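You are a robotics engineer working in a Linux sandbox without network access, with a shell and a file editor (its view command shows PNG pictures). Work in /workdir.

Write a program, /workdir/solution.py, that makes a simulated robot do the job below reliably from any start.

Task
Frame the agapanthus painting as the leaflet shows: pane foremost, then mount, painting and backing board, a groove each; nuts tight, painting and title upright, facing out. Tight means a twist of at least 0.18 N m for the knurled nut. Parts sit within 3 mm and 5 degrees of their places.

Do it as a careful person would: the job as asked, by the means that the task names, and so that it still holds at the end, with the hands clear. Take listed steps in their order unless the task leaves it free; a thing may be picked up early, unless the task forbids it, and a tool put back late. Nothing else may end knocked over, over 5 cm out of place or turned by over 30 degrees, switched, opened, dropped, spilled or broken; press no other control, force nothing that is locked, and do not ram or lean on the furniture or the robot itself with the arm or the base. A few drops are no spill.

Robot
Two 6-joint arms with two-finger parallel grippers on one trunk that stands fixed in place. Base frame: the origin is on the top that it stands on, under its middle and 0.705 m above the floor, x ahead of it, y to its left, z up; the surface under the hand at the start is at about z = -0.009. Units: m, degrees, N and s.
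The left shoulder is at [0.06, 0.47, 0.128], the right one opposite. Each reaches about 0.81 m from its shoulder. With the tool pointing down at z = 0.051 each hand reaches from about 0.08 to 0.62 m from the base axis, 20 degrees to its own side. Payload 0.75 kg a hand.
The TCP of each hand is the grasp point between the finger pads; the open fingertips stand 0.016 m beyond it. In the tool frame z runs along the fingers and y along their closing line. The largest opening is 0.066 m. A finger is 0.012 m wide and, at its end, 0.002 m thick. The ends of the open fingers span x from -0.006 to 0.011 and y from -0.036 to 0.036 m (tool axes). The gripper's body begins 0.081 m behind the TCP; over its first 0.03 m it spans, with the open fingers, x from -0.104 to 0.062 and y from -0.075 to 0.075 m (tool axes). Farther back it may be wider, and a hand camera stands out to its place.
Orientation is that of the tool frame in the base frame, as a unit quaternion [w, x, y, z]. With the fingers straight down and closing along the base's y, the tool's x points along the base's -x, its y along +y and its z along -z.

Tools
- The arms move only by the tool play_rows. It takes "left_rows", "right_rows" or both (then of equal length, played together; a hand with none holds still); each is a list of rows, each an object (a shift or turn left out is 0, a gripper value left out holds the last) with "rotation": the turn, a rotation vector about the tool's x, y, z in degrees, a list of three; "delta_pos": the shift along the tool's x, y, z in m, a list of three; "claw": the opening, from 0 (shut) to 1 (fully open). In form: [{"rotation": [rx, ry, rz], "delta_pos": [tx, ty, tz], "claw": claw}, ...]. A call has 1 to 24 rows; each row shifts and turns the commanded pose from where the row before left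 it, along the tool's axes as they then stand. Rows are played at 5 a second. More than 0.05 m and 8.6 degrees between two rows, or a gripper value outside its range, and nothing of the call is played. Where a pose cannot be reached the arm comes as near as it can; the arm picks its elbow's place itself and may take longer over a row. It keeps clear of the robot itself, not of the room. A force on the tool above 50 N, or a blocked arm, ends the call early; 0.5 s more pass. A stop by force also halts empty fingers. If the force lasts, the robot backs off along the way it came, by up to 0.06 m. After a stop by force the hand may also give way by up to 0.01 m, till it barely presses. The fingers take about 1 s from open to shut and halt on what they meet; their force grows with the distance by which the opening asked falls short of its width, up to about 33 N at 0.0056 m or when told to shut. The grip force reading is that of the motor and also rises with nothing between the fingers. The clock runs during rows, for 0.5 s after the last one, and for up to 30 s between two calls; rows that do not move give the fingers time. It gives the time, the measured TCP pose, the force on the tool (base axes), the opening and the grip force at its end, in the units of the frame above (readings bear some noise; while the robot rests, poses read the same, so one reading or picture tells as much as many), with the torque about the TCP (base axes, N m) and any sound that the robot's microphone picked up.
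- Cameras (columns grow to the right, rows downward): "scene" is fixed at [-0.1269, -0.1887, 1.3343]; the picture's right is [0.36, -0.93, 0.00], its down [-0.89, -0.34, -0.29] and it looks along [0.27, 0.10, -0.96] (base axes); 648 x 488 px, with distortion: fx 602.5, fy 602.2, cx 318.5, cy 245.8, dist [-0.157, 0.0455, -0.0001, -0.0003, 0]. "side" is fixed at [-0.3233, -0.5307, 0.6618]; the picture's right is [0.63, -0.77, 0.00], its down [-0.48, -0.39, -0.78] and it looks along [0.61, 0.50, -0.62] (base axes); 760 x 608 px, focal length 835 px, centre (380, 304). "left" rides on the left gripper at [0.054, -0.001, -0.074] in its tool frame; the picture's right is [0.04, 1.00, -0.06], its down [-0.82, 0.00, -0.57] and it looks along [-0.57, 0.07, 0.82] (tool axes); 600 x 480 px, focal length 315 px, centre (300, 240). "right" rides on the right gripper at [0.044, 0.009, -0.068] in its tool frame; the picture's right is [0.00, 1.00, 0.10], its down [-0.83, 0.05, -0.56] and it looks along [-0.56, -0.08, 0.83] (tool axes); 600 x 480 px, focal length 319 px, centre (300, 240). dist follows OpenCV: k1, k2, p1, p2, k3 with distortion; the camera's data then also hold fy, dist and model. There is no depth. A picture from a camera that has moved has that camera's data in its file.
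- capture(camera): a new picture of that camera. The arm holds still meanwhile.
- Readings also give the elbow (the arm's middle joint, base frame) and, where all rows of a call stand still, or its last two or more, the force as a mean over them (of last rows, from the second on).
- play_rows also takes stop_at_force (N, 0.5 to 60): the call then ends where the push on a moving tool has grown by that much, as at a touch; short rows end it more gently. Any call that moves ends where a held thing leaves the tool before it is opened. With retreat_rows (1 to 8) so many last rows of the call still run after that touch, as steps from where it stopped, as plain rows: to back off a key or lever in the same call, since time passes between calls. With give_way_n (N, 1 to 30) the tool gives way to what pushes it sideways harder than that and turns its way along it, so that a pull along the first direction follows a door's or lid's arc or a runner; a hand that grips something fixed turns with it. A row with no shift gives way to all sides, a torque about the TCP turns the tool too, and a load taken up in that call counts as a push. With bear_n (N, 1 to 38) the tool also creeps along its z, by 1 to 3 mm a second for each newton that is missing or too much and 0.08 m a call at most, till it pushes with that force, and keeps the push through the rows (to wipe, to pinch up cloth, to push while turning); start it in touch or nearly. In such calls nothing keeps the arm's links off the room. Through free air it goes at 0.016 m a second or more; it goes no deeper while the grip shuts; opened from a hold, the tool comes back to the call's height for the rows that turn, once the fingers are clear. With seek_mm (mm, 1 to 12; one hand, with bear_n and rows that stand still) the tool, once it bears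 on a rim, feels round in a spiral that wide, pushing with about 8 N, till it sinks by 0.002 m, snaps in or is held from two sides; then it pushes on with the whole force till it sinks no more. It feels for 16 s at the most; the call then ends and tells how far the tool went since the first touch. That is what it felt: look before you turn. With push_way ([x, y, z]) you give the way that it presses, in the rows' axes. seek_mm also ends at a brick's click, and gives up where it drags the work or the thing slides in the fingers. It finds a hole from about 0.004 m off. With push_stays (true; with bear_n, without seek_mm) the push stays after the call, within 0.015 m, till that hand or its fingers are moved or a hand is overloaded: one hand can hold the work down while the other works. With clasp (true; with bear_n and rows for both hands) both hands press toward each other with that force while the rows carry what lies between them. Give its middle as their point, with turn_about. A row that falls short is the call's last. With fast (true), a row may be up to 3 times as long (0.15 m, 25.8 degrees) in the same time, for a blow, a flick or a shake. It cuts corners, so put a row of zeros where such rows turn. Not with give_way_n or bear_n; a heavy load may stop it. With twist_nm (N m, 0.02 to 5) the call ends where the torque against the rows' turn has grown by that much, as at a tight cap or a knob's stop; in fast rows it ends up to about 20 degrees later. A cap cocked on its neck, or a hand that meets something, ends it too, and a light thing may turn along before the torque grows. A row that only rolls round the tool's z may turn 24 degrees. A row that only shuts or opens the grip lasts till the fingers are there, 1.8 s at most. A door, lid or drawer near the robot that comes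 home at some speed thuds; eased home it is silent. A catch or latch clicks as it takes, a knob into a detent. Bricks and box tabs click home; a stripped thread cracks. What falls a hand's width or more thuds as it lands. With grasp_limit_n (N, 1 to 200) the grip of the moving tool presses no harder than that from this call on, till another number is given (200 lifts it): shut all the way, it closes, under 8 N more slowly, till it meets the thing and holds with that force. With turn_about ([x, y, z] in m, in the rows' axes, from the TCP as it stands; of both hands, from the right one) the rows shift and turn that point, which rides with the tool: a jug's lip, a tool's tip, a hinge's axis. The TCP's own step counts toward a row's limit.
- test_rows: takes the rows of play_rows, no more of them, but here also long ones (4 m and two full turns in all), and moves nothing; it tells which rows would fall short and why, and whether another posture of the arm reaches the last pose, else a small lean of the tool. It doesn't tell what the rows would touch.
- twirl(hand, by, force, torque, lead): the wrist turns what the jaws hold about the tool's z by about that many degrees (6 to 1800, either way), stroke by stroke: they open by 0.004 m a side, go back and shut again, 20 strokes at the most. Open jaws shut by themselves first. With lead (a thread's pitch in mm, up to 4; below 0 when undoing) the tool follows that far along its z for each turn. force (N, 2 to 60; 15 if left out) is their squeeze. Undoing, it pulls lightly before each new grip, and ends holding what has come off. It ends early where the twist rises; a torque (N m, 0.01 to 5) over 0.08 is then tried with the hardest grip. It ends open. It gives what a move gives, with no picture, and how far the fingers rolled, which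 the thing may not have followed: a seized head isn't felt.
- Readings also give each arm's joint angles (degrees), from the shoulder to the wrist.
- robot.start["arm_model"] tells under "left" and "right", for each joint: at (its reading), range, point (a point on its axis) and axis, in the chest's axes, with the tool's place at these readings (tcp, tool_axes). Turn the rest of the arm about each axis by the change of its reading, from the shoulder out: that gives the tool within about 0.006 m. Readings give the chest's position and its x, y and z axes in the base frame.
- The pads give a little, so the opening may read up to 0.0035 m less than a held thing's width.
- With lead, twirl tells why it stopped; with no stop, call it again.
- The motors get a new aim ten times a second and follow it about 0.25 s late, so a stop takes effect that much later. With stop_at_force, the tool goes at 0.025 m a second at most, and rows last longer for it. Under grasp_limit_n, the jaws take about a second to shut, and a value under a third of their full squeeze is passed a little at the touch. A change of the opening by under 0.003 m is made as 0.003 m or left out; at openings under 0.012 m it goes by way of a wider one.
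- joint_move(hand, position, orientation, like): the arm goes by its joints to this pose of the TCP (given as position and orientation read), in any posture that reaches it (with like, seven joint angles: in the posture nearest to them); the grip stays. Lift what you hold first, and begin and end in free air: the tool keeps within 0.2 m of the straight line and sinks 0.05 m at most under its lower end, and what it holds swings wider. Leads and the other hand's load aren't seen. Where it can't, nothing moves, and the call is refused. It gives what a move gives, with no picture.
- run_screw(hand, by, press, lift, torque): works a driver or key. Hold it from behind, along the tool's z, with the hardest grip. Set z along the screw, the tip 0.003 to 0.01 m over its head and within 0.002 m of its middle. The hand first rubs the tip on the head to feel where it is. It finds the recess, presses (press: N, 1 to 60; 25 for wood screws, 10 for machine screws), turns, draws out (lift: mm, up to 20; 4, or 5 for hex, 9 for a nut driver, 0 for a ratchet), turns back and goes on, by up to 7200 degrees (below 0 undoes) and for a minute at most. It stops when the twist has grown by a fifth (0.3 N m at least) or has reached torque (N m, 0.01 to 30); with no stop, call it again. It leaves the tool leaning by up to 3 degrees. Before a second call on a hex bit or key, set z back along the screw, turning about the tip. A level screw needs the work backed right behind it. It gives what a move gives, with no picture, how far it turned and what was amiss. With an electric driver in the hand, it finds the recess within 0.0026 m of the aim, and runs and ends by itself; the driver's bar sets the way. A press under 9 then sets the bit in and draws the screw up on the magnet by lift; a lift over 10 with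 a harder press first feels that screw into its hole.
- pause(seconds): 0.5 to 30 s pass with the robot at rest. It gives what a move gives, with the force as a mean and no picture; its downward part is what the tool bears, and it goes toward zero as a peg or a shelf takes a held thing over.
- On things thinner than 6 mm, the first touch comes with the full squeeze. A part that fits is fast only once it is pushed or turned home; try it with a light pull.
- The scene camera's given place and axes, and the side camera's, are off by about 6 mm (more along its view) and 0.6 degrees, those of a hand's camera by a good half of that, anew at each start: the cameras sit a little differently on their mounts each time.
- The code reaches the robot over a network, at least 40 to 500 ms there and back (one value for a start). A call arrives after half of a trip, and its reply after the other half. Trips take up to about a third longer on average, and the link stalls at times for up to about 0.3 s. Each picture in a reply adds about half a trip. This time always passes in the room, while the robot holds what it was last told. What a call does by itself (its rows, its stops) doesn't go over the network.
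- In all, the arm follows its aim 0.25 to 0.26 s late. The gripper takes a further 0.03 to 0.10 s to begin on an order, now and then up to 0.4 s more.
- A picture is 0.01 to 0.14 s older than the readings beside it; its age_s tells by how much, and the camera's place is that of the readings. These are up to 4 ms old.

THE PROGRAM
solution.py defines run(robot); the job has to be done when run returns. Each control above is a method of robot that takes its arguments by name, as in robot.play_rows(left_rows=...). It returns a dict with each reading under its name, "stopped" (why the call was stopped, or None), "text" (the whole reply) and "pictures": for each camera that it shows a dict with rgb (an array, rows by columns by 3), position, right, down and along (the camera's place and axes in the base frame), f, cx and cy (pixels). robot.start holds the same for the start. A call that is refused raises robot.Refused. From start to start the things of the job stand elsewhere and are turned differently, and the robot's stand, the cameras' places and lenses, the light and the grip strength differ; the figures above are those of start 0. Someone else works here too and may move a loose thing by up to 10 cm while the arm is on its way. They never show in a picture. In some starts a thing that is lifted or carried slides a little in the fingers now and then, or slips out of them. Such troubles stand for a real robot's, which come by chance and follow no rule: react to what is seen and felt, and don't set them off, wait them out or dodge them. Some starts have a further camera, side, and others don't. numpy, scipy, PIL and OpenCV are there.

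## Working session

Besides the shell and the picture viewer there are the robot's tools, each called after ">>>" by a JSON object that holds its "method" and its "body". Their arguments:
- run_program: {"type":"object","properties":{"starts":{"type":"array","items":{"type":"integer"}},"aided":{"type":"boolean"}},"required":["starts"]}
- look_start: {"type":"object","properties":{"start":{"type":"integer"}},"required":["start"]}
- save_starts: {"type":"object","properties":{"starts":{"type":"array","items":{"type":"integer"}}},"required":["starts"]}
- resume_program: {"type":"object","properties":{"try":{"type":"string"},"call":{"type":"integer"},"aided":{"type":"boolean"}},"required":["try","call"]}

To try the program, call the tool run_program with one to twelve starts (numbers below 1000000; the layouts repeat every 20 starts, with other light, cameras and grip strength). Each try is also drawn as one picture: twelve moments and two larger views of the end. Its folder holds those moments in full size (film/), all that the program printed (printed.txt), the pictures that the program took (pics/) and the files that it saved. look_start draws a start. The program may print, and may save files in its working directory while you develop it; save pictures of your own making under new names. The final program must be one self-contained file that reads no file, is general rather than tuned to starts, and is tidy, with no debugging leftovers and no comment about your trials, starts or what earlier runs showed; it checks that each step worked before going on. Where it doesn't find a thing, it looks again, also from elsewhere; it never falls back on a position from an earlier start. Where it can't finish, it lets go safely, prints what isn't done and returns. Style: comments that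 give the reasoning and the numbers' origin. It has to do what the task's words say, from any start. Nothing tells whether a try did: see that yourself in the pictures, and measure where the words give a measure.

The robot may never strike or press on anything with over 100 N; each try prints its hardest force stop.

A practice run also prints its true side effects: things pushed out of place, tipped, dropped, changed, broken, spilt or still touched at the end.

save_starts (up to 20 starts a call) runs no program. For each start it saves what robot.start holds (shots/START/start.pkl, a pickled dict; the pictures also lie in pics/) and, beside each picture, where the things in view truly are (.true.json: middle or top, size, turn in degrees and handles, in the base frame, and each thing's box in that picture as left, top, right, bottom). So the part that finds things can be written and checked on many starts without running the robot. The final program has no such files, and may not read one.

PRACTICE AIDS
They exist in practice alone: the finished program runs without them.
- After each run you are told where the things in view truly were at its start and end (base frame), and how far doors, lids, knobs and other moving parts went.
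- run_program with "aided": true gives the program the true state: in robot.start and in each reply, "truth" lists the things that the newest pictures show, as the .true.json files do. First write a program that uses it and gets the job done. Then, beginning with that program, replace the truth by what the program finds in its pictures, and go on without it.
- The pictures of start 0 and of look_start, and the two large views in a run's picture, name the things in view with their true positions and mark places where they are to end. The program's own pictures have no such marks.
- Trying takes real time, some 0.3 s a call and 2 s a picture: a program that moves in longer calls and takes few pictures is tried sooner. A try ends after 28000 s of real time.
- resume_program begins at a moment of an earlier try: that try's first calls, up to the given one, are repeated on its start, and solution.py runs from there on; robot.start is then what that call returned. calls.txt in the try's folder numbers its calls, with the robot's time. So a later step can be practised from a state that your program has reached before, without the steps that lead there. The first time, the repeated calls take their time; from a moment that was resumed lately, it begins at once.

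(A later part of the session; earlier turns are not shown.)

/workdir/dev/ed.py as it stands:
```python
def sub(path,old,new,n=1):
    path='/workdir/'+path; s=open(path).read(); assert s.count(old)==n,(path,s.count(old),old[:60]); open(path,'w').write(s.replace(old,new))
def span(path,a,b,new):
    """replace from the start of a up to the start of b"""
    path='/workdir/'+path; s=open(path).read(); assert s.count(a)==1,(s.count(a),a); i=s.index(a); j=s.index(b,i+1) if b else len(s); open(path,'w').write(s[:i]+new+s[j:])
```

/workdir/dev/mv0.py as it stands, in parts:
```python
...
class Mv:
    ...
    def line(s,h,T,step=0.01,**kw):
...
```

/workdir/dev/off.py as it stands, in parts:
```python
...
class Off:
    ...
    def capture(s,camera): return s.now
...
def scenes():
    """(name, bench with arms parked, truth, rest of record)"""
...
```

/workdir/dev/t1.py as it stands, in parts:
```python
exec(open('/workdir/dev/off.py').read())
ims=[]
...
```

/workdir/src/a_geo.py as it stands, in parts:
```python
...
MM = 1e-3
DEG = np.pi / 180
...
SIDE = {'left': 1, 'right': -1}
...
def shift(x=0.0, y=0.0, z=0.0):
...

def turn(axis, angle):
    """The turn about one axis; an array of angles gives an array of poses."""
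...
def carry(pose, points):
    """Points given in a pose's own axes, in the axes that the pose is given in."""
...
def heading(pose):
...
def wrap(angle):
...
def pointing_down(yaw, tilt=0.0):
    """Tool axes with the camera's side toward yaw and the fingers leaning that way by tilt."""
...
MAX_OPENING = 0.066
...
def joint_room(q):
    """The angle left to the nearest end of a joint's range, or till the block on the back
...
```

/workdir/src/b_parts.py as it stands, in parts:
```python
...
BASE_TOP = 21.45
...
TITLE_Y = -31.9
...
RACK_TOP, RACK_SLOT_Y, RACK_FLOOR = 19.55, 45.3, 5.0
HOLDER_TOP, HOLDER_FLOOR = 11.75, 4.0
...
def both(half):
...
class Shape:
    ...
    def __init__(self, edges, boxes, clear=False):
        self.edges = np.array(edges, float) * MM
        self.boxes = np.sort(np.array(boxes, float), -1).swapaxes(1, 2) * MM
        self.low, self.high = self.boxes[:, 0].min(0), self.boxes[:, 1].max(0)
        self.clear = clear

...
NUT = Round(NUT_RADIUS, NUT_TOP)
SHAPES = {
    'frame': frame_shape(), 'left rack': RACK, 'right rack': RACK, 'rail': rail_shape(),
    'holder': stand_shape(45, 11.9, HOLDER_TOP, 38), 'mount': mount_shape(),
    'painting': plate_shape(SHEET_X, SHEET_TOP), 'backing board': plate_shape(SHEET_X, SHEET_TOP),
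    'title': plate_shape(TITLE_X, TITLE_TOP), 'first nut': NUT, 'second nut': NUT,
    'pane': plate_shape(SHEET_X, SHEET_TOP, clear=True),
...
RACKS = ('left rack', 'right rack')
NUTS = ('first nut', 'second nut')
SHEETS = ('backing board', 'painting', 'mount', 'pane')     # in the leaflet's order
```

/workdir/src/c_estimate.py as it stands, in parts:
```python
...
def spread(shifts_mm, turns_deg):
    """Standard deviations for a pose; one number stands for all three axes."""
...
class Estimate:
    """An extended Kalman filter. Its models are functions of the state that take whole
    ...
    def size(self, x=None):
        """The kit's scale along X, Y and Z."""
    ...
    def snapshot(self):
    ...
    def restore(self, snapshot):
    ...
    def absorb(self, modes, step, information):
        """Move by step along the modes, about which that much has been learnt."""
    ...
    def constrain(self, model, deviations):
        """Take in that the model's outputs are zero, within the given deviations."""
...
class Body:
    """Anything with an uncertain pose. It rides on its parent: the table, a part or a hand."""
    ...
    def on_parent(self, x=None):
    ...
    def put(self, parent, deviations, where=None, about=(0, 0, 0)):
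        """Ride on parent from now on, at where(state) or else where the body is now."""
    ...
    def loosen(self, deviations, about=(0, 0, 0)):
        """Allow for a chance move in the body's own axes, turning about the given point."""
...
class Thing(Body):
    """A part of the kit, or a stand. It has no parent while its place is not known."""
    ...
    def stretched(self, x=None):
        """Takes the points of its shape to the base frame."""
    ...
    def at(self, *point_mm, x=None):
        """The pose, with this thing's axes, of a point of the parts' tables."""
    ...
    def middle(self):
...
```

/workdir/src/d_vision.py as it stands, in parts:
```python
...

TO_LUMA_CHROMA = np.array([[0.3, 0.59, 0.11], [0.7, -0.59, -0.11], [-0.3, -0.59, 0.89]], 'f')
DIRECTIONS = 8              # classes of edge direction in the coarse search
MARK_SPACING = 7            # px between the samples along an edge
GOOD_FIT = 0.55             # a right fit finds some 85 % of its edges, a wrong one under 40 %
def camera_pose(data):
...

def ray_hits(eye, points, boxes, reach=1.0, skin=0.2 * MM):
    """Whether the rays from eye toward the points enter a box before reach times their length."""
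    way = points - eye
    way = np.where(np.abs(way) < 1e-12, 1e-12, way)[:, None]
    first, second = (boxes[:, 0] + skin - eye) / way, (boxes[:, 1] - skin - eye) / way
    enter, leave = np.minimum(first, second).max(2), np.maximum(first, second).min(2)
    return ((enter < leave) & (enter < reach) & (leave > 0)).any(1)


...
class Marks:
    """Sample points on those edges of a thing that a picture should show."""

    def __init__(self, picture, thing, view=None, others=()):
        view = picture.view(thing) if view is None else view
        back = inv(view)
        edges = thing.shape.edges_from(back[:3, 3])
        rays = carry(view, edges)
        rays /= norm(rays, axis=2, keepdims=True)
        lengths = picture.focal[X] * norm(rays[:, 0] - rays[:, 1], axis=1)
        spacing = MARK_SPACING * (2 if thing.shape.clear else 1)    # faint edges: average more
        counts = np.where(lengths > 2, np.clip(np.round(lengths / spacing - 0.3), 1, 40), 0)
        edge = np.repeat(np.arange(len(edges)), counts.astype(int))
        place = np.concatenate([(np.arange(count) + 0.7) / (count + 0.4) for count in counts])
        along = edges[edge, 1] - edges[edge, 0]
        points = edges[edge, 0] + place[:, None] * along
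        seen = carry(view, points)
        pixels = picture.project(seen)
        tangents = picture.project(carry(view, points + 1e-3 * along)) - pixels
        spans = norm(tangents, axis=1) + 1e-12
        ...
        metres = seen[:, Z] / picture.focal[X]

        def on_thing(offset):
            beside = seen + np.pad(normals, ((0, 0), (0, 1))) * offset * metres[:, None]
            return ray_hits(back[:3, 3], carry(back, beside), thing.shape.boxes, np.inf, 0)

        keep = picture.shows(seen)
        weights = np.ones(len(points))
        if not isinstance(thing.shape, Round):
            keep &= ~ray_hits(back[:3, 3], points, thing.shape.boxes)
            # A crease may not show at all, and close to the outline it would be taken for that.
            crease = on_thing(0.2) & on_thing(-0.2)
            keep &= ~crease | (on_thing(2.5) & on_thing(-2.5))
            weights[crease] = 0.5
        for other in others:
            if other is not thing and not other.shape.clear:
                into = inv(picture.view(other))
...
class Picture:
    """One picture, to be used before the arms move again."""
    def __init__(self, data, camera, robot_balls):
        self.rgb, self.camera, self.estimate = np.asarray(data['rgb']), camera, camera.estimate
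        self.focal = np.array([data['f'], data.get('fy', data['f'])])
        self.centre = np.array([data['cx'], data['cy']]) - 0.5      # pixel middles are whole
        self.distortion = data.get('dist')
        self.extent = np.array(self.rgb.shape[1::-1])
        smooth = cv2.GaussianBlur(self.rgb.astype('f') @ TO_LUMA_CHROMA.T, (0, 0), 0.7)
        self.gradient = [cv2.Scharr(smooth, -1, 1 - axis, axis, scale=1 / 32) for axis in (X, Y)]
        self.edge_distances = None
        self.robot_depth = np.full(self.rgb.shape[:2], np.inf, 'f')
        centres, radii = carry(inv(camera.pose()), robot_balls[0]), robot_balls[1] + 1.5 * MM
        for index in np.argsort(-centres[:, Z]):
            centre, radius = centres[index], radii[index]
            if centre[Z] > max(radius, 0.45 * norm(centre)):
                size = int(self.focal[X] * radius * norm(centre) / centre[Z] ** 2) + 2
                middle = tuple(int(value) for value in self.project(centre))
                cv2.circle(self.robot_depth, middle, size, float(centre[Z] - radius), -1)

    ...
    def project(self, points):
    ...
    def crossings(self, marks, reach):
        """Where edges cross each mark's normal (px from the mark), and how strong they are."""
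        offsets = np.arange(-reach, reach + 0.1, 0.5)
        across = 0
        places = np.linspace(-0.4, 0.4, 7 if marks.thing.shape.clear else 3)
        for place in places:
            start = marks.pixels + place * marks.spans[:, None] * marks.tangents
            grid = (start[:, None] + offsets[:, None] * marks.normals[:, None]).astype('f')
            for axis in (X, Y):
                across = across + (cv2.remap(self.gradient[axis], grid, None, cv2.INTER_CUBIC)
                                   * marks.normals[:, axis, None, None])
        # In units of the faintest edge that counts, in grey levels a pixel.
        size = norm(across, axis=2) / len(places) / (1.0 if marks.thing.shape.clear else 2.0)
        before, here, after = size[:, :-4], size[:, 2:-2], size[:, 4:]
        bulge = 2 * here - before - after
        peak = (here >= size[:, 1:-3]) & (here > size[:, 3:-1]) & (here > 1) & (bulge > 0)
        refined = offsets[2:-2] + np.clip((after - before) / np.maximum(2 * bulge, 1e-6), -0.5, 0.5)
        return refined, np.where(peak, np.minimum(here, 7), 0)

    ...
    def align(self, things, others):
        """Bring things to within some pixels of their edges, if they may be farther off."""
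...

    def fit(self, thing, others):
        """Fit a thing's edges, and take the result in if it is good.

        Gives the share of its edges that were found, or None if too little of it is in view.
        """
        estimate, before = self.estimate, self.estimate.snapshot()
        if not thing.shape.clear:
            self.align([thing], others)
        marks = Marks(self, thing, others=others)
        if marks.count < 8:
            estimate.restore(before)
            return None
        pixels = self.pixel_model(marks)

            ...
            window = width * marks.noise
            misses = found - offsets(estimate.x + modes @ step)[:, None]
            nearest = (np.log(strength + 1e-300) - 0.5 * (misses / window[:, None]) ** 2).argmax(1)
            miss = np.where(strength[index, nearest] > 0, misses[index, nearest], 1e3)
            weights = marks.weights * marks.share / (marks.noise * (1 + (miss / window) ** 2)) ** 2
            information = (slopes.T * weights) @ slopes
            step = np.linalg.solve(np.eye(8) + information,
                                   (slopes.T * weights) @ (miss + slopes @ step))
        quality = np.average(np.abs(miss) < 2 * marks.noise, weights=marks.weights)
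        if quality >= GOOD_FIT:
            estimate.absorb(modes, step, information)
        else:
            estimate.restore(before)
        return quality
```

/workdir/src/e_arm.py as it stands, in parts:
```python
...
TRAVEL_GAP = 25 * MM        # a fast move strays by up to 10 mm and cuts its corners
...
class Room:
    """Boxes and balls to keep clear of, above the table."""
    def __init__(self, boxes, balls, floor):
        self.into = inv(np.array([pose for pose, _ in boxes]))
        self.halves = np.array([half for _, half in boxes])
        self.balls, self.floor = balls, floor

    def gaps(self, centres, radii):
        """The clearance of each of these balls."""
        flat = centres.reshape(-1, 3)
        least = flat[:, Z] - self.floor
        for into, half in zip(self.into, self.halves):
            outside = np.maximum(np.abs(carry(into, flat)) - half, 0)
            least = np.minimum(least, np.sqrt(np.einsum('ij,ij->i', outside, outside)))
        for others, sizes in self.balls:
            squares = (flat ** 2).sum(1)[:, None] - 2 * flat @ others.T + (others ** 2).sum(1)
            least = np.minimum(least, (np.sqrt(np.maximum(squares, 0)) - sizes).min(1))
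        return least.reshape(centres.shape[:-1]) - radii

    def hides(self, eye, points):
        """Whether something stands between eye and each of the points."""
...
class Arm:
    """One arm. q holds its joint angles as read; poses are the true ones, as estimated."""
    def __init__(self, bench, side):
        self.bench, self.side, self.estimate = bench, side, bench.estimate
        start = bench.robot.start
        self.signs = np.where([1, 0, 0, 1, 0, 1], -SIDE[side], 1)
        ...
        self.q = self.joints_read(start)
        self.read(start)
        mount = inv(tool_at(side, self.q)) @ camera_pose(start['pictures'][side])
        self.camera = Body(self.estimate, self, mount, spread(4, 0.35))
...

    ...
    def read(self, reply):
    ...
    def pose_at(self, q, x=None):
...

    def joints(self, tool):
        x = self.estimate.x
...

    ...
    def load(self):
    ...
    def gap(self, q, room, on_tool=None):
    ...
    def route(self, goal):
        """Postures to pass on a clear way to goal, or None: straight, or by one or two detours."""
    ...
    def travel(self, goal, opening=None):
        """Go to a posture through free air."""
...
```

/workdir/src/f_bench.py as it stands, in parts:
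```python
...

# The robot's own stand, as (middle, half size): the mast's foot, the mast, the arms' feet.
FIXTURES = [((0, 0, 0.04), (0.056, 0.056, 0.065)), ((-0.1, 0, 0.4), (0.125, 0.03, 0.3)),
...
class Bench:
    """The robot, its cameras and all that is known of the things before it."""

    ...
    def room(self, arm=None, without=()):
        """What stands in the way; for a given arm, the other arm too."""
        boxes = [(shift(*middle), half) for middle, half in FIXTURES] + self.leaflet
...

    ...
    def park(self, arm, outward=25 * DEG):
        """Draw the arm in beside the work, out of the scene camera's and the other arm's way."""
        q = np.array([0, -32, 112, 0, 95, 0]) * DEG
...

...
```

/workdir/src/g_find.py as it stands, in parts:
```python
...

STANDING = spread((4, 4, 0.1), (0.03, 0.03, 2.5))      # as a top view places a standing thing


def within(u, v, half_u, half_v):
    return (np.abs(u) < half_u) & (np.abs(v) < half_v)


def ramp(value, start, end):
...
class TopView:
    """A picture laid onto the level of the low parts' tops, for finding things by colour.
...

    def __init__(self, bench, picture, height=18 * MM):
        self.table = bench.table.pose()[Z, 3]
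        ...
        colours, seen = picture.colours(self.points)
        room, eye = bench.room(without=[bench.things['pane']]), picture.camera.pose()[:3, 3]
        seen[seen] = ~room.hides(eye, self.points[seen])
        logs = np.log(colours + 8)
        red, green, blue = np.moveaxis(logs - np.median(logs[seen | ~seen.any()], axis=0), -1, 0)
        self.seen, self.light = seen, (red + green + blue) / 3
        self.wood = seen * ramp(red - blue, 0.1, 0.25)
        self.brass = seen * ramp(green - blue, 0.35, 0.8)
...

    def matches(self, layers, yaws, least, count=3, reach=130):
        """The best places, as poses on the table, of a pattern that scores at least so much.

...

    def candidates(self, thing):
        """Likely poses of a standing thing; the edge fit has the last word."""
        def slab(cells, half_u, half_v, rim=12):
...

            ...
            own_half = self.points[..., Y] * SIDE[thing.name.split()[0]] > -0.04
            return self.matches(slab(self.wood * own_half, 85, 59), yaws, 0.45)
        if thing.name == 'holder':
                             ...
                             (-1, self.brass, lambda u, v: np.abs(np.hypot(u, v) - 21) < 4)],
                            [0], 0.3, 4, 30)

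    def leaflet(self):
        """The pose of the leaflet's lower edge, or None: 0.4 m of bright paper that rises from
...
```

View /workdir/v/m.png

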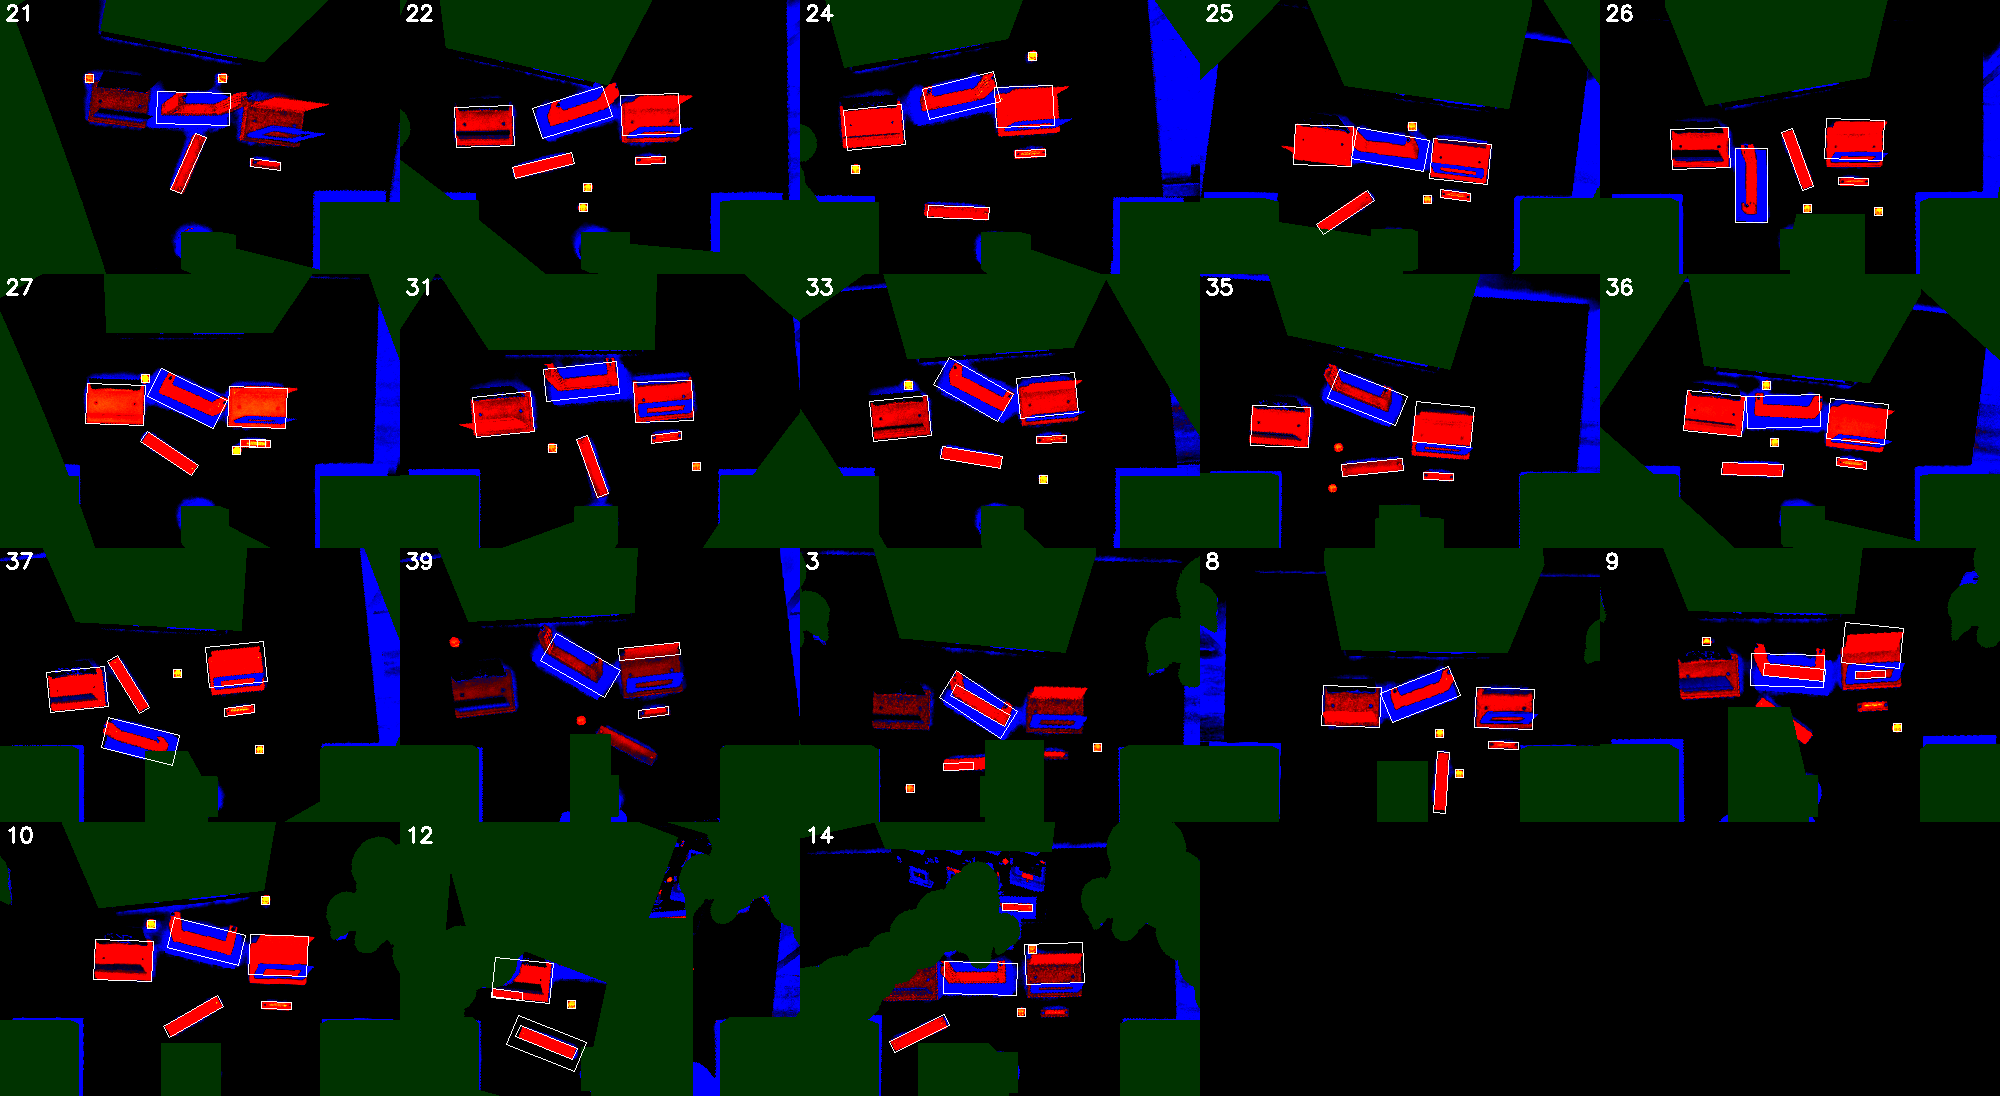

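```bash
cd /workdir && git init -q 2>/dev/null; mv src/f_bench.py src/g_bench.py.tmp; mv src/g_find.py src/f_find.py; rm src/g_bench.py.tmp; python3 - <<'E'
import sys; sys.path.insert(0,'/workdir/dev')
from ed import *
f='src/f_find.py'
span(f,"STANDING =","def within","")
sub(f,"""        room, eye = bench.room(without=[bench.things['pane']]), picture.camera.pose()[:3, 3]
        seen[seen] = ~room.hides(eye, self.points[seen])
""","""        known = Room(bench.boxes(), [], self.table)
        seen[seen] = ~known.hides(picture.camera.pose()[:3, 3], self.points[seen])
""")
span(f,"        self.wood = seen","    def matches",'''        warmth = np.maximum(red - blue, 1.3 * (red - green))
        self.wood = seen * ramp(warmth, 0.08, 0.18)
        self.brass = seen * ramp(green - blue, 0.15, 0.55)
        self.slate = seen * ramp(self.light, -0.3, -0.5) * ramp(warmth, 0.18, 0.08)

''')
sub(f,"slab(self.wood * own_half, 85, 59), yaws, 0.45)","slab((self.wood + 0.5 * self.slate) * own_half, 85, 59), yaws, 0.4)")
sub(f,"[0], 0.3, 4, 30)","[0], 0.25, 4, 30)")
sub(f,"height=18 * MM","height=16 * MM")
span('src/e_arm.py',"        self.into = inv(np.array","        self.balls, self.floor","""        self.boxes = [(inv(pose), np.array(half)) for pose, half in boxes]
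""")
sub('src/e_arm.py',"zip(self.into, self.halves)","self.boxes",2)
E
cat > src/g_bench.py <<'E'


# ---------------------------------------------------------------------------------- bench

# The robot's own stand, as (middle, half size): the mast's foot, the mast, the arms' feet.
FIXTURES = [((0, 0, 0.04), (0.056, 0.056, 0.065)), ((-0.1, 0, 0.4), (0.125, 0.03, 0.3)),
            ((0.0, 0.47, 0.03), (0.145, 0.11, 0.05)), ((0.0, -0.47, 0.03), (0.145, 0.11, 0.05))]
# The arms stay over the table: beyond its far edge and its ends stand a wall and furniture.
FIXTURES += [((0.95, 0, 0.5), (0.2, 1, 0.5)), ((0.3, 0.93, 0.3), (1, 0.2, 0.3)),
             ((0.3, -0.93, 0.3), (1, 0.2, 0.3))]
NUDGED = spread((5, 5, 0.05), (0.02, 0.02, 3))      # a loose thing that may have been touched
IN_SLOT = spread((1.5, 0.8, 0.3), (3, 0.1, 0.4))    # a plate leans in its slot either way


class Bench:
    """The robot, its cameras and all that is known of the things before it."""

    def __init__(self, robot):
        self.robot, self.estimate = robot, Estimate()
        self.table = Body(self.estimate, None, shift(z=-0.005), spread((0, 0, 6), 0))
        self.things = {name: Thing(self.estimate, name) for name in SHAPES}
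        self.frame = self.things['frame']
        self.arms = {side: Arm(self, side) for side in SIDE}
        self.cameras = {side: arm.camera for side, arm in self.arms.items()}
        self.cameras['scene'] = Body(self.estimate, None,
                                     camera_pose(robot.start['pictures']['scene']),
                                     spread((5, 5, 12), 0.5))
        self.leaflet = None     # the pose of its lower edge

    def call(self, control, **arguments):
        reply = getattr(self.robot, control)(**arguments)
        for arm in self.arms.values():
            arm.read(reply)
        return reply

    def other(self, arm):
        return next(other for other in self.arms.values() if other is not arm)

    def known(self):
        return [thing for thing in self.things.values()
                if thing.parent and (thing.parent is not self.frame or self.frame.parent)]

    def boxes(self, without=()):
        """(pose, half size) of the leaflet and of all known things that no hand holds."""
        boxes = []
        if self.leaflet is not None:    # up to 0.47 m wide and 0.29 m high, leaning some 20 degrees
            boxes.append((self.leaflet @ turn(X, -17 * DEG) @ shift(0, 0.09, 0.1), (0.25, 0.1, 0.21)))
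        for thing in self.known():
            if thing not in without and not isinstance(thing.parent, Arm):
                pose = thing.pose()
                boxes += [(pose @ shift(*(low + high) / 2), (high - low) / 2)
                          for low, high in thing.shape.boxes * self.estimate.size()]
        return boxes

    def room(self, arm=None, without=()):
        """What stands in the way; for a given arm, the other arm too."""
        boxes = [(shift(*middle), half) for middle, half in FIXTURES] + self.boxes(without)
        if not all(self.things[name].parent for name in ('frame',) + RACKS):
            boxes.append((shift(0.35, 0, 0), (0.3, 0.36, 0.175)))   # a tall thing may be anywhere
        if self.leaflet is None:
            far = max([0.38] + [thing.middle()[X] for thing in self.known()]) + 0.08
            boxes.append((shift(far) @ turn(Y, 17 * DEG) @ shift(0.1, 0, 0.1), (0.1, 0.6, 0.21)))
        return Room(boxes, [self.other(arm).balls()] if arm else [], self.table.pose()[Z, 3])

    # Going places.

    def park(self, arm):
        """Draw the arm in beside the work, out of the scene camera's and the other arm's way."""
        q = np.array([25 * SIDE[arm.side], -32, 105, 0, 95, 0]) * DEG
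        if np.abs(arm.q - q).max() > 4 * DEG:
            arm.travel(q)

    def go(self, arm, q, opening=None):
        """Travel to a posture; the other arm makes way if it has to."""
        other = self.other(arm)
        if arm.gap(q, Room([], [other.balls()], -1)) < TRAVEL_GAP or arm.route(q) is None:
            self.park(other)
        arm.travel(q, opening)

    def viewpoints(self, arm, target, distances, room):
        """Clear postures in which the hand's camera has target above its fingers, and the
        camera's pose in each."""
        random, count = np.random.default_rng(0), 4000
        tools = (pointing_down(random.uniform(-180, 180, count) * DEG,
                               random.uniform(-50, 95, count) * DEG)
                 @ turn(X, random.normal(0, 20 * DEG, count)))
        ahead = random.uniform(*distances, (count, 1, 1)) * [0, -0.2, 0.98]
        tools[:, :3, 3] = target - carry(tools @ arm.camera.on_parent(), ahead)[:, 0]
        postures = arm.joints(tools)
        postures = postures[joint_room(postures) > 3 * DEG]
        postures = postures[arm.gap(postures, room) > TRAVEL_GAP + 3 * arm.doubt()]
        return postures, arm.pose_at(postures) @ arm.camera.on_parent()

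    def go_to_any(self, arm, postures, costs):
        """Travel to the cheapest of these postures that can be got to."""
        for q in postures[np.argsort(costs)[:12:3]]:
            if arm.route(q) is not None:
                arm.travel(q, None if arm.load() else MAX_OPENING)
                return True
        return False

    # Looking.

    def picture(self, camera):
        data = self.robot.capture(camera=camera)['pictures'][camera]
        balls = [np.concatenate(part) for part in zip(*(arm.balls() for arm in self.arms.values()))]
        return Picture(data, self.cameras[camera], balls)

    def look(self, camera):
        """Take a picture and fit all known things to it; picture.fits tells how each did."""
        picture, known = self.picture(camera), self.known()
        picture.align([thing for thing in known
                       if not thing.shape.clear and not isinstance(thing.parent, Arm)], known)
        for thing in sorted(known, key=lambda thing: (
                thing.parent is not self.table, thing.shape.clear, -Marks(picture, thing).count)):
            if picture.fit(thing, known) is False and thing.name in LOOSE and thing.parent is self.table:
                before = self.estimate.snapshot()
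                thing.loosen(NUDGED)
                if not picture.fit(thing, known):
                    self.estimate.restore(before)
        return picture

    def stand_at(self, thing, picture, pose):
        """Put a thing on the table where a top view of this picture has it."""
        thing.put(self.table, spread((40, 40, 0.1), (0.03, 0.03, 8)),
                  lambda x: self.table.pose(x) @ inv(self.table.pose()) @ pose)
        ends = np.array([[thing.shape.low[X], 0, 0.016], [thing.shape.high[X], 0, 0.016]])
        seen = carry(picture.view(thing), ends)

        def moved(x):
            pixels = picture.project(carry(picture.view(thing, x), ends)) - picture.project(seen)
            return pixels.reshape(x.shape[:-1] + (4,))

        doubt = 4 * MM + 0.1 * thing.shape.high[X]
        self.estimate.constrain(moved, np.full(4, doubt * picture.focal[X] / seen[:, Z].mean()))

    def slot_darkness(self, picture, y):
        """How much darker than its banks the frame's base is where the title's slot would be."""
        points = np.stack(np.meshgrid(np.linspace(-22, 22, 12), y + np.array([-7, -1, 0, 1, 7]),
                                      BASE_TOP), -1)[:, :, 0] * MM
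        colours, seen = picture.colours(carry(self.frame.stretched(), points))
        eye = inv(picture.view(self.frame))[:3, 3]
        if seen.mean() < 0.8 or ray_hits(eye, points[2], self.frame.shape.boxes).any():
            return 0.15         # halfway between a plain base and a slot
        grey = np.median(colours.mean(2), axis=1) + 1
        return 1 - grey[1:4].min() / grey[[0, 4]].min()

    def find(self, thing, picture):
        """Search the whole picture for a thing that stands on the table."""
        was = heading(thing.pose()) if any(part.parent is thing for part in self.things.values()) else None
        thing.parent, trials = None, []
        for pose in TopView(self, picture).candidates(thing):
            before = self.estimate.snapshot()
            self.stand_at(thing, picture, pose)
            picture.fit(thing, self.known())
            trials.append((picture.fits[thing] or 0, pose))
            self.estimate.restore(before)
            if trials[-1][0] > 0.75:
                break
        quality, pose = max(trials, key=lambda trial: trial[0], default=(0, None))
        # Some of a rack's edges are hidden by the plates in it, which are not known yet.
        if quality < (0.4 if thing.name in RACKS else GOOD_FIT):
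            thing.parent = None
            return False
        before = self.estimate.snapshot()
        self.stand_at(thing, picture, pose)
        picture.fit(thing, self.known(), least=0)
        if thing is self.frame:
            backward = (self.slot_darkness(picture, -TITLE_Y) > self.slot_darkness(picture, TITLE_Y)
                        if was is None else abs(wrap(heading(pose) - was)) > np.pi / 2)
            if backward:
                self.estimate.restore(before)
                self.stand_at(thing, picture, pose @ turn(Z, np.pi))
                picture.fit(thing, self.known(), least=0)
        return True

    def stand_in(self, plate, stand, y, z, turned=False):
        plate.put(stand, IN_SLOT, lambda x: stand.at(0, y, z, x=x) @ turn(Z, np.pi * turned))
E
python3 - <<'E'
import sys; sys.path.insert(0,'/workdir/dev')
from ed import *
f='src/d_vision.py'
span(f,"    def fit(self, thing, others):","        estimate, before =",'''    def fit(self, thing, others, least=GOOD_FIT):
        """Fit a thing's edges, and take the result in if enough of them are found.

        Tells whether they were, or gives None if too little of the thing is in view.
        """
        self.fits[thing] = None
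''')
span(f,"        quality = np.average",None,'''        self.fits[thing] = np.average(np.abs(miss) < 2 * marks.noise, weights=marks.weights)
        if self.fits[thing] < least:
            estimate.restore(before)
            return False
        estimate.absorb(modes, step, information)
        return True

    def confirms(self, thing):
        return (self.fits.get(thing) or 0) >= GOOD_FIT
''')
sub(f,"        self.edge_distances = None\n","        self.edge_distances = None\n        self.fits = {}          # for each thing, the share of its edges that was found\n")
sub(f,"""    def __init__(self, picture, thing, view=None, others=()):
        view = picture.view(thing) if view is None else view
""","""    def __init__(self, picture, thing, others=()):
        view = picture.view(thing)
""")
sub('src/b_parts.py',"SHEETS = (","LOOSE = ('frame', 'rail') + NUTS    # the racks and the holder are screwed down\nSHEETS = (")
sub('src/e_arm.py',"    def joints(self, tool):",'''    def doubt(self):
        """The deviation of the tool's place against the things; it shrinks with every picture."""
        anchor = next(iter(self.bench.known()), self.bench.table)
        slopes = self.estimate.slopes(lambda x: (inv(anchor.pose(x)) @ self.pose(x))[..., :3, 3])[1]
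        return min(norm(slopes) / 3 ** 0.5, 10 * MM)

    def joints(self, tool):''')
E
cat >> dev/off.py <<'E'
KEY={'frame':'standing','rail':'rail','first nut':'nut','second nut':'nut','pane':'pane','mount':'mount','painting':'painting','backing board':'backing','title':'title'}
def terr(t,tr):
    c=[u for u in tr if KEY.get(t.name,'?') in u['name']]
    if not c: return ''
    u=min(c,key=lambda u:norm(t.middle()-u['centre'])); return '%s%+.1f'%(np.round((t.middle()-u['centre'])/MM).astype(int),0 if 'nut' in t.name else (wrap(heading(t.pose())-u['yaw']*DEG) if t.name=='frame' else wrap(2*(heading(t.pose())-u['yaw']*DEG))/2)/DEG)
def overlay(b,p,k=1):
    im=cv2.resize(p.rgb[:,:,::-1],None,fx=k,fy=k,interpolation=cv2.INTER_CUBIC); im=(255*(im/255.)**0.75).astype(np.uint8)
    for t in b.known():
        m=Marks(p,t,b.known())
        for u,g,s in zip(m.pixels,m.tangents,m.spans):
            a,c=[tuple((((u+.5+e*g*s*.22)*k-.5)*16).astype(int).tolist()) for e in(1,-1)]
            cv2.line(im,a,c,(0,255,0) if p.confirms(t) else (0,0,255),1,cv2.LINE_AA,4)
    return im
E
cat > dev/t3.py <<'E'
exec(open('/workdir/dev/off.py').read())
for i,(s,b,tr,rest) in enumerate(scenes()):
    if s in('12','14') or i%2!=int(sys.argv[1]): continue
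    t=time.time(); p=b.picture('scene'); b.leaflet=TopView(b,p,0).leaflet(); out=s
    for n in('frame',)+RACKS+('holder','rail')+NUTS:
        th=b.things[n]; ok=b.find(th,p)
        out+=' | %s %s'%(n[:6],'%.2f %s'%(p.fits[th],terr(th,tr)) if ok else 'MISSING')
        if ok and n in RACKS:
            for y in both(RACK_SLOT_Y):
                c=th.at(0,y,50)[:3,3]; nm=min(SHEETS,key=lambda k:min(norm(c-u['centre']) for u in tr if KEY[k] in u['name']))
                b.stand_in(b.things[nm],th,y,RACK_FLOOR)
        if ok and n=='holder': b.stand_in(b.things['title'],th,0,HOLDER_FLOOR)
    F=[t for t in tr if 'standing' in t['name']][0]
    print(out,np.round(b.estimate.size()[1:]-[F['size'][0]/.22,F['size'][2]/.161],3).tolist(),round(time.time()-t,1))
    cv2.imwrite(f'/workdir/v/s{s}.png',overlay(b,p,2))
    if rest and len(sys.argv)>2:
      k=0
      for n,kw,r in rest:
        if n!='capture':
            for a in b.arms.values(): a.read(r)
            continue
        b.robot.now=r; t=time.time(); p=b.look(kw['camera']); k+=1
        print('  ',k,' '.join('%s %2d'%(t.name[:4],q*99) for t,q in p.fits.items() if q is not None),'| %.1f %.1fs'%(b.arms[kw['camera']].doubt()/MM,time.time()-t))
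        cv2.imwrite(f'/workdir/v/s{s}_{k}.png',overlay(b,p,2))
      print('   end',' '.join(terr(t,tr) for t in b.known()),np.round(b.estimate.size()[1:]-[F['size'][0]/.22,F['size'][2]/.161],3).tolist())
E
export OMP_NUM_THREADS=1; python3 dev/t3.py 0 > /tmp/o0 2>&1 & python3 dev/t3.py 1 > /tmp/o1 2>&1; wait; cat /tmp/o0 /tmp/o1
```

```text
21 | frame 0.91 [ 6 -3  0]+0.1 | left r 0.72  | right  0.52  | holder 0.93  | rail 1.00 [10 -4  0]+0.6 | first  MISSING | second 0.58 [11  5  0]+0.0 [0.008, -0.008] 5.3
24 | frame 0.86 [-14   2   0]-0.3 | left r 0.84  | right  0.57  | holder 0.92  | rail 0.71 [-1  0 -2]+0.4 | first  0.56 [-8  0 -2]+0.0 | second MISSING [0.0, 0.011] 5.1
26 | frame 0.87 [ 0  7 -2]+0.7 | left r 0.79  | right  0.69  | holder 0.93  | rail 1.00 [-1  5  0]+0.7 | first  0.56 [4 7 0]+0.0 | second 0.56 [5 4 0]+0.0 [-0.006, -0.032] 5.2
31 | frame 0.92 [ 5 -2 -4]-0.1 | left r 0.70  | right  0.87  | holder 0.87  | rail 1.00 [ 6  2 -4]-0.4 | first  0.81 [ 2 -1 -4]+0.0 | second 0.56 [ 6  1 -4]+0.0 [0.008, -0.005] 4.7
35 | frame 0.82 [-8 -1  4]+0.2 | left r 0.69  | right  0.68  | holder 0.92  | rail 0.96 [-2  1  3]-1.0 | first  MISSING | second MISSING [0.003, -0.009] 4.7
37 | frame 0.94 [ 9 -2  3]-0.9 | left r 0.77  | right  0.71  | holder 1.00  | rail 0.88 [ 7 -4  4]-0.4 | first  MISSING | second MISSING [-0.002, -0.02] 4.7
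3 | frame 0.89 [-11   3   1]+0.6 | left r 0.63  | right  0.54  | holder 1.00  | rail 1.00 [-9  2 -2]+0.5 | first  MISSING | second MISSING [0.006, 0.016] 4.7
9 | frame 0.87 [21 -1  0]+1.4 | left r 0.77  | right  MISSING | holder 1.00  | rail 1.00 [16 -1  0]+0.3 | first  0.64 [17 -4  0]+0.0 | second MISSING [0.013, 0.001] 4.5
22 | frame 0.88 [-9  9  1]-0.4 | left r 0.76  | right  0.57  | holder 0.86  | rail 0.97 [-1  9  0]+0.1 | first  MISSING | second MISSING [0.0, -0.008] 5.3
25 | frame 0.86 [-1  7  0]-0.4 | left r 0.69  | right  0.86  | holder 0.87  | rail 1.00 [-3  5  1]-1.0 | first  0.81 [-6  4  1]+0.0 | second 0.80 [  5 -97   1]+0.0 [-0.003, -0.007] 5.2
27 | frame 0.83 [18 -6  1]+0.5 | left r 0.76  | right  0.71  | holder 1.00  | rail 1.00 [22 -6  1]+0.6 | first  0.70 [ 46 -80   1]+0.0 | second 0.64 [ 46 -46   1]+0.0 [0.011, -0.001] 5.2
33 | frame 0.85 [13 -5 -5]-0.6 | left r 0.82  | right  0.83  | holder 1.00  | rail 1.00 [10 -2 -3]-0.5 | first  MISSING | second MISSING [0.011, -0.002] 4.8
36 | frame 0.91 [ 6 -1  2]+0.4 | left r 0.75  | right  0.67  | holder 1.00  | rail 0.74 [2 1 4]+0.1 | first  0.73 [ -61 -213    4]+0.0 | second 0.75 [1 2 4]+0.0 [-0.008, -0.003] 5.0
39 | frame 0.78 [-11  -5   0]-0.1 | left r 0.78  | right  0.57  | holder 1.00  | rail 0.82 [-7 -8 -1]+0.7 | first  0.83 [-7 -8 -1]+0.0 | second MISSING [0.002, 0.001] 4.7
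8 | frame 0.81 [-1  4 -2]-0.5 | left r 0.69  | right  0.80  | holder 1.00  | rail 0.88 [-5  7 -3]-0.3 | first  MISSING | second MISSING [0.016, 0.008] 4.7
10 | frame 0.85 [-2 -7 -5]+0.6 | left r 0.72  | right  0.61  | holder 1.00  | rail 1.00 [-3 -6 -3]-0.2 | first  MISSING | second MISSING [0.008, -0.029] 4.6
```

```bash
cd /workdir && python3 - <<'E'
import sys; sys.path.insert(0,'/workdir/dev')
from ed import *
f='src/d_vision.py'
span(f,"        smooth = cv2.GaussianBlur(self.rgb","        self.edge_distances = None",'''        self.gradient = gradient(self.rgb @ TO_LUMA_CHROMA.T)
        # Brass is told by its hue alone, which neither its glitter nor its shadow changes.
        self.brass_gradient = gradient(np.log(self.rgb + 12.0) @ TO_YELLOWNESS.T)
''')
sub(f,'''def ray_hits(''','''def gradient(image):
    smooth = cv2.GaussianBlur(image.astype('f'), (0, 0), 0.7)
    return [cv2.Scharr(smooth, -1, 1 - axis, axis, scale=1 / 32) for axis in (X, Y)]


def ray_hits(''')
sub(f,"0.89]], 'f')\n","0.89]])\nTO_YELLOWNESS = np.array([[20, 50, -70], [-30, 30, 0], [4, 4, 0]])\n")
sub(f,"""        for place in places:
""","""        slopes = self.brass_gradient if marks.thing.shape is NUT else self.gradient
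        for place in places:
""")
sub(f,"cv2.remap(self.gradient[axis]","cv2.remap(slopes[axis]")
sub(f,"np.where(lengths > 2,","np.where(lengths > 1.4,")
sub(f,"if not isinstance(thing.shape, Round):","if thing.shape is not NUT:")
f='src/g_bench.py'
span(f,"    def find(self","    def stand_in",'''    def find(self, thing, picture):
        """Search the whole picture for a thing that stands on the table."""
        riders = [part for part in self.things.values() if part.parent is thing]
        was, thing.parent = heading(thing.pose()), None
        candidates, room = TopView(self, picture).candidates(thing), Room(self.boxes(), [], -1)
        before = self.estimate.snapshot()

        def attempt(pose):
            self.estimate.restore(before)
            self.stand_at(thing, picture, pose)
            picture.fit(thing, self.known())
            stands_free = room.gaps(thing.middle()[None], 0.8 * thing.shape.high[Y])[0] > 0
            return stands_free * (picture.fits[thing] or 0)

        qualities = []
        for pose in candidates:
            qualities.append(attempt(pose))
            if qualities[-1] > 0.75:
                break
        if max(qualities, default=0) < GOOD_FIT:
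            self.estimate.restore(before)
            thing.parent = None
            return False
        pose = candidates[np.argmax(qualities)]
        attempt(pose)
        # The title's slot tells the frame's front. Once parts are in it, they may hide the slot.
        if thing is self.frame and (
                abs(wrap(heading(pose) - was)) > np.pi / 2 if riders else
                self.slot_darkness(picture, -TITLE_Y) > self.slot_darkness(picture, TITLE_Y)):
            attempt(pose @ turn(Z, np.pi))
        return True

''')
sub(f,"""        self.estimate.constrain(moved, np.full(4, doubt * picture.focal[X] / seen[:, Z].mean()))
""","""        self.estimate.constrain(moved, np.full(4, doubt * picture.focal[X] / seen[:, Z].mean()))
        # A stand comes with its plates; which sheet is which is told later, from nearby.
        for name, y, z in STOCK.get(thing.name, ()):
            self.stand_in(self.things[name], thing, y, z)
""")
sub(f,"""        return [thing for thing in self.things.values()
                if thing.parent and (thing.parent is not self.frame or self.frame.parent)]""","""        def placed(body):
            return placed(body.parent) if isinstance(body, Thing) else body is not None

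        return [thing for thing in self.things.values() if placed(thing)]""")
sub(f,"""

class Bench:""","""STOCK = {'left rack': [('pane', -RACK_SLOT_Y, RACK_FLOOR), ('painting', RACK_SLOT_Y, RACK_FLOOR)],
         'right rack': [('mount', -RACK_SLOT_Y, RACK_FLOOR),
                        ('backing board', RACK_SLOT_Y, RACK_FLOOR)],
         'holder': [('title', 0, HOLDER_FLOOR)]}


class Bench:""")
sub('src/f_find.py',"85, 59), yaws, 0.4)","85, 59),\n                                yaws, 0.35, 8)")
sub('src/f_find.py',"[0], 0.25, 4, 30)","[0], 0.25, 6, 30)")
E
export OMP_NUM_THREADS=1; python3 dev/t3.py 0 v > /tmp/o0 2>&1 & python3 dev/t3.py 1 v > /tmp/o1 2>&1; wait; cat /tmp/o0 /tmp/o1 | grep -v '^   [0-9]' | sed 's/  */ /g'; head -20 /tmp/o0 | grep '^   [0-9]'
```

```text
21 | frame 0.91 [ 6 -3 0]+0.1 | left r 0.95 | right 0.63 | holder 0.93 | rail 1.00 [-1 9 -1]+0.4 | first 0.56 [ 0 9 -1]+0.0 | second 0.56 [-2 12 -1]+0.0 [-0.003, 0.015] 5.4
 end [10 -5 -1]-0.4 [ 9 -4 -2]-0.3 [ 8 -5 -1]-0.5 [-5 -5 -1]-0.6 [ 8 -6 -1]-0.4 [-9 -1 -1]-0.7 [-7 -8 -2]+0.0 [-12 -1 -2]+0.0 [-5 -4 -1]-0.7 [-0.002, -0.006]
24 | frame 0.85 [-6 -1 -1]-0.2 | left r 0.95 | right 0.67 | holder 0.86 | rail 0.66 [ 5 -3 -2]+0.1 | first 1.00 [-3 -2 -2]+0.0 | second MISSING [0.003, 0.004] 5.3
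 end [11 4 -6]-0.4 [ 8 7 -7]-0.3 [ 8 3 -6]-1.0 [ 2 6 -6]-1.3 [ 8 2 -6]-1.0 [-8 14 -7]-1.1 [-1 7 -7]+0.0 [ 0 6 -6]-1.4 [0.005, 0.005]
26 | frame 0.87 [ 0 7 -2]+0.7 | left r 0.93 | right 0.88 | holder 1.00 | rail 1.00 [-7 6 3]+0.1 | first 0.94 [-5 6 2]+0.0 | second 0.72 [-2 12 2]+0.0 [-0.028, -0.021] 5.3
 end [-5 2 0]+0.5 [-4 2 -2]+0.4 [ 4 2 -1]+0.2 [-6 4 -1]+0.1 [-2 4 -1]-0.1 [-2 2 -1]+0.1 [-7 1 -2]+0.0 [ 1 4 -2]+0.0 [-6 5 -1]+0.1 [-0.0, -0.002]
31 | frame 0.90 [-14 3 -2]+0.7 | left r 0.87 | right 0.95 | holder 0.87 | rail 1.00 [-10 4 -2]+0.2 | first 1.00 [-11 5 -2]+0.0 | second 0.72 [-13 6 -2]+0.0 [-0.006, -0.006] 5.1
 end [-6 -1 -3]+0.2 [-6 0 -3]-0.1 [-6 0 -4]-0.1 [-6 -2 -3]-0.1 [ 126 -478 -3]-0.1 [-7 0 -3]-0.2 [-7 3 -3]+0.0 [-7 3 -3]+0.0 [-6 -3 -3]-0.0 [-0.003, -0.002]
35 | frame 0.81 [-8 -1 4]+0.2 | left r 0.80 | right 0.82 | holder 0.92 | rail 0.93 [-4 2 3]-1.0 | first 0.78 [-5 2 3]+0.0 | second 0.67 [-5 4 3]+0.0 [0.001, -0.002] 5.1
 end [-5 2 2]+0.0 [-5 3 2]-0.7 [-3 3 1]-0.8 [ 1 -1 2]-0.7 [-4 2 2]-0.9 [-3 3 2]-0.7 [-4 7 1]+0.0 [3 1 1]+0.0 [2 0 2]-0.7 [-0.009, -0.006]
37 | frame 0.93 [-6 0 3]-0.3 | left r 0.88 | right 0.90 | holder 1.00 | rail 0.82 [-6 0 3]+0.3 | first 0.81 [-6 -4 3]+0.0 | second 0.56 [-5 1 3]+0.0 [0.006, -0.002] 5.4
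 end [-4 1 1]+0.1 [-4 3 1]+0.5 [-2 3 1]+0.8 [-6 3 0]+0.8 [-2 3 1]+0.8 [-2 4 0]+0.7 [-2 0 1]+0.0 [-5 1 1]+0.0 [-5 3 0]+0.7 [-0.002, -0.005]
3 | frame 0.89 [-10 3 0]+0.6 | left r 0.87 | right 0.81 | holder 1.00 | rail 1.00 [-9 1 -2]+0.5 | first 0.72 [-11 4 -2]+0.0 | second 0.67 [-10 1 -2]+0.0 [0.005, 0.015] 5.1
9 | frame 0.86 [21 -1 0]+1.4 | left r 0.86 | right MISSING | holder 0.93 | rail 1.00 [16 -2 0]+0.4 | first 0.89 [13 0 0]+0.0 | second 0.61 [16 -4 0]+0.0 [0.012, 0.001] 4.9
22 | frame 0.88 [-9 9 1]-0.4 | left r 0.89 | right 0.84 | holder 0.93 | rail 0.97 [-2 7 2]+0.2 | first 0.72 [-2 5 2]+0.0 | second MISSING [-0.007, -0.007] 5.3
 end [-3 2 0]+0.0 [-4 2 0]+0.1 [-3 3 -1]+0.4 [-5 3 -1]+0.3 [-3 3 -1]+0.3 [-2 2 -1]+0.5 [-6 4 -1]+0.0 [-5 2 -1]+0.3 [-0.004, -0.002]
25 | frame 0.86 [12 12 -1]-0.4 | left r 0.78 | right 0.92 | holder 1.00 | rail 1.00 [10 5 0]-1.1 | first 0.78 [6 5 0]+0.0 | second MISSING [0.006, -0.024] 5.3
 end [-3 0 1]+0.0 [-3 2 0]-0.7 [-4 0 0]-0.7 [-1 0 1]-0.7 [ 37 -424 1]-0.6 [-4 0 0]-0.6 [-2 1 0]+0.0 [-4 -2 1]-0.6 [0.001, 0.0]
27 | frame 0.84 [18 -7 1]+0.6 | left r 0.89 | right 0.92 | holder 1.00 | rail 1.00 [ 16 -11 2]+0.4 | first MISSING | second MISSING [0.004, -0.022] 5.5
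 end [ 1 -3 -1]+0.3 [ 1 -3 0]-0.2 [ 1 -3 -1]+0.2 [ 1 -3 -1]+0.2 [ 1 -4 -1]+0.4 [ 1 -2 -1]+0.4 [ 3 -2 -1]+0.4 [-0.005, -0.004]
33 | frame 0.85 [13 -5 -5]-0.6 | left r 0.93 | right 0.91 | holder 1.00 | rail 1.00 [11 -8 -5]-0.4 | first 0.83 [14 -5 -5]+0.0 | second 0.94 [ 9 -11 -5]+0.0 [0.021, -0.037] 5.3
 end [3 1 0]+0.1 [3 0 0]+0.0 [4 0 0]+0.7 [2 1 0]+0.8 [4 1 0]+0.7 [ 4 0 -1]+0.7 [3 4 0]+0.0 [0 0 0]+0.0 [2 1 0]+0.7 [-0.002, -0.003]
36 | frame 0.91 [ 6 -1 2]+0.4 | left r 0.82 | right 0.89 | holder 1.00 | rail 0.76 [9 1 5]-0.3 | first 0.61 [3 0 5]+0.0 | second 0.67 [5 2 5]+0.0 [-0.012, -0.011] 5.2
 end [ 2 -4 3]-0.2 [ 3 -2 2]-0.5 [-1 -3 2]-1.1 [ 4 -4 2]-1.1 [-1 -3 2]-1.0 [-1 -2 2]-1.0 [4 1 2]+0.0 [ 4 -4 2]+0.0 [ 4 -2 2]-1.1 [-0.005, -0.004]
39 | frame 0.75 [-12 -6 0]-0.0 | left r 0.86 | right 0.70 | holder 1.00 | rail 0.87 [-6 -9 -1]+0.5 | first 0.78 [-8 -8 -1]+0.0 | second MISSING [0.003, -0.003] 5.4
 end [0 2 0]-0.2 [2 2 1]+0.5 [1 2 1]+0.5 [0 0 1]+0.5 [1 2 0]+0.6 [2 2 0]+0.6 [0 2 1]+0.0 [0 0 1]+0.5 [-0.008, -0.007]
8 | frame 0.81 [-1 3 -2]-0.5 | left r 0.76 | right 0.93 | holder 1.00 | rail 1.00 [-4 7 -3]-0.0 | first 1.00 [-7 5 -3]+0.0 | second 0.83 [-5 5 -3]+0.0 [0.013, 0.011] 5.2
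10 | frame 0.84 [-2 -7 -5]+0.6 | left r 0.84 | right 0.82 | holder 1.00 | rail 1.00 [-4 -6 -3]-0.0 | first 0.56 [-9 -7 -3]+0.0 | second MISSING [0.007, -0.026] 5.2
   1 fram 98 left 93 rail 99 seco 26 pain 99 pane 85 | 4.4 0.3s
   2 fram 91 left 97 rail 96 hold 99 firs 69 pain 99 pane 99 | 3.0 0.2s
   3 fram 95 left 97 rail 99 righ 80 seco 55 back 12 moun 27 pane 91 | 1.8 0.2s
   4 fram 91 left 95 rail 99 righ 56 pain 86 back 12 pane 80 | 1.3 0.2s
   5 righ 92 fram 93 rail 88 hold 16 seco 49 moun 87 back 96 titl  0 | 3.6 0.4s
   6 fram 98 righ 96 rail 99 hold 15 seco 33 moun 85 titl 49 back 86 | 2.0 0.3s
   7 fram 98 left 61 rail 99 righ 86 seco 22 moun 94 back 99 pain  0 pane 31 | 1.1 0.2s
   8 fram 95 righ 84 left 47 rail 99 moun 90 pain 12 back 86 pane 53 | 0.9 0.2s
   1 fram 78 left 91 rail 38 firs 60 pain 88 pane 91 | 4.2 0.3s
   2 fram 95 righ 37 rail 85 hold 67 left 70 moun 38 titl 92 | 3.1 0.3s
   3 fram 67 righ 38 rail 87 hold 37 left 74 moun 31 titl 72 | 1.7 0.2s
   4 fram 80 righ 41 rail 99 hold 34 moun 24 back 43 titl 85 | 1.4 0.2s
   5 righ 86 hold 31 moun 75 back 96 titl 77 | 3.8 0.3s
   6 righ 90 fram 92 rail 84 hold 20 moun 91 back 90 titl 40 | 2.9 0.2s
   7 fram 63 righ 80 left 63 hold 26 rail 97 moun 83 back 72 titl 72 pain 15 | 1.5 0.2s
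   8 fram 91 righ 88 rail 99 hold 40 left 86 moun 80 back 87 titl 89 | 0.9 0.2s
```

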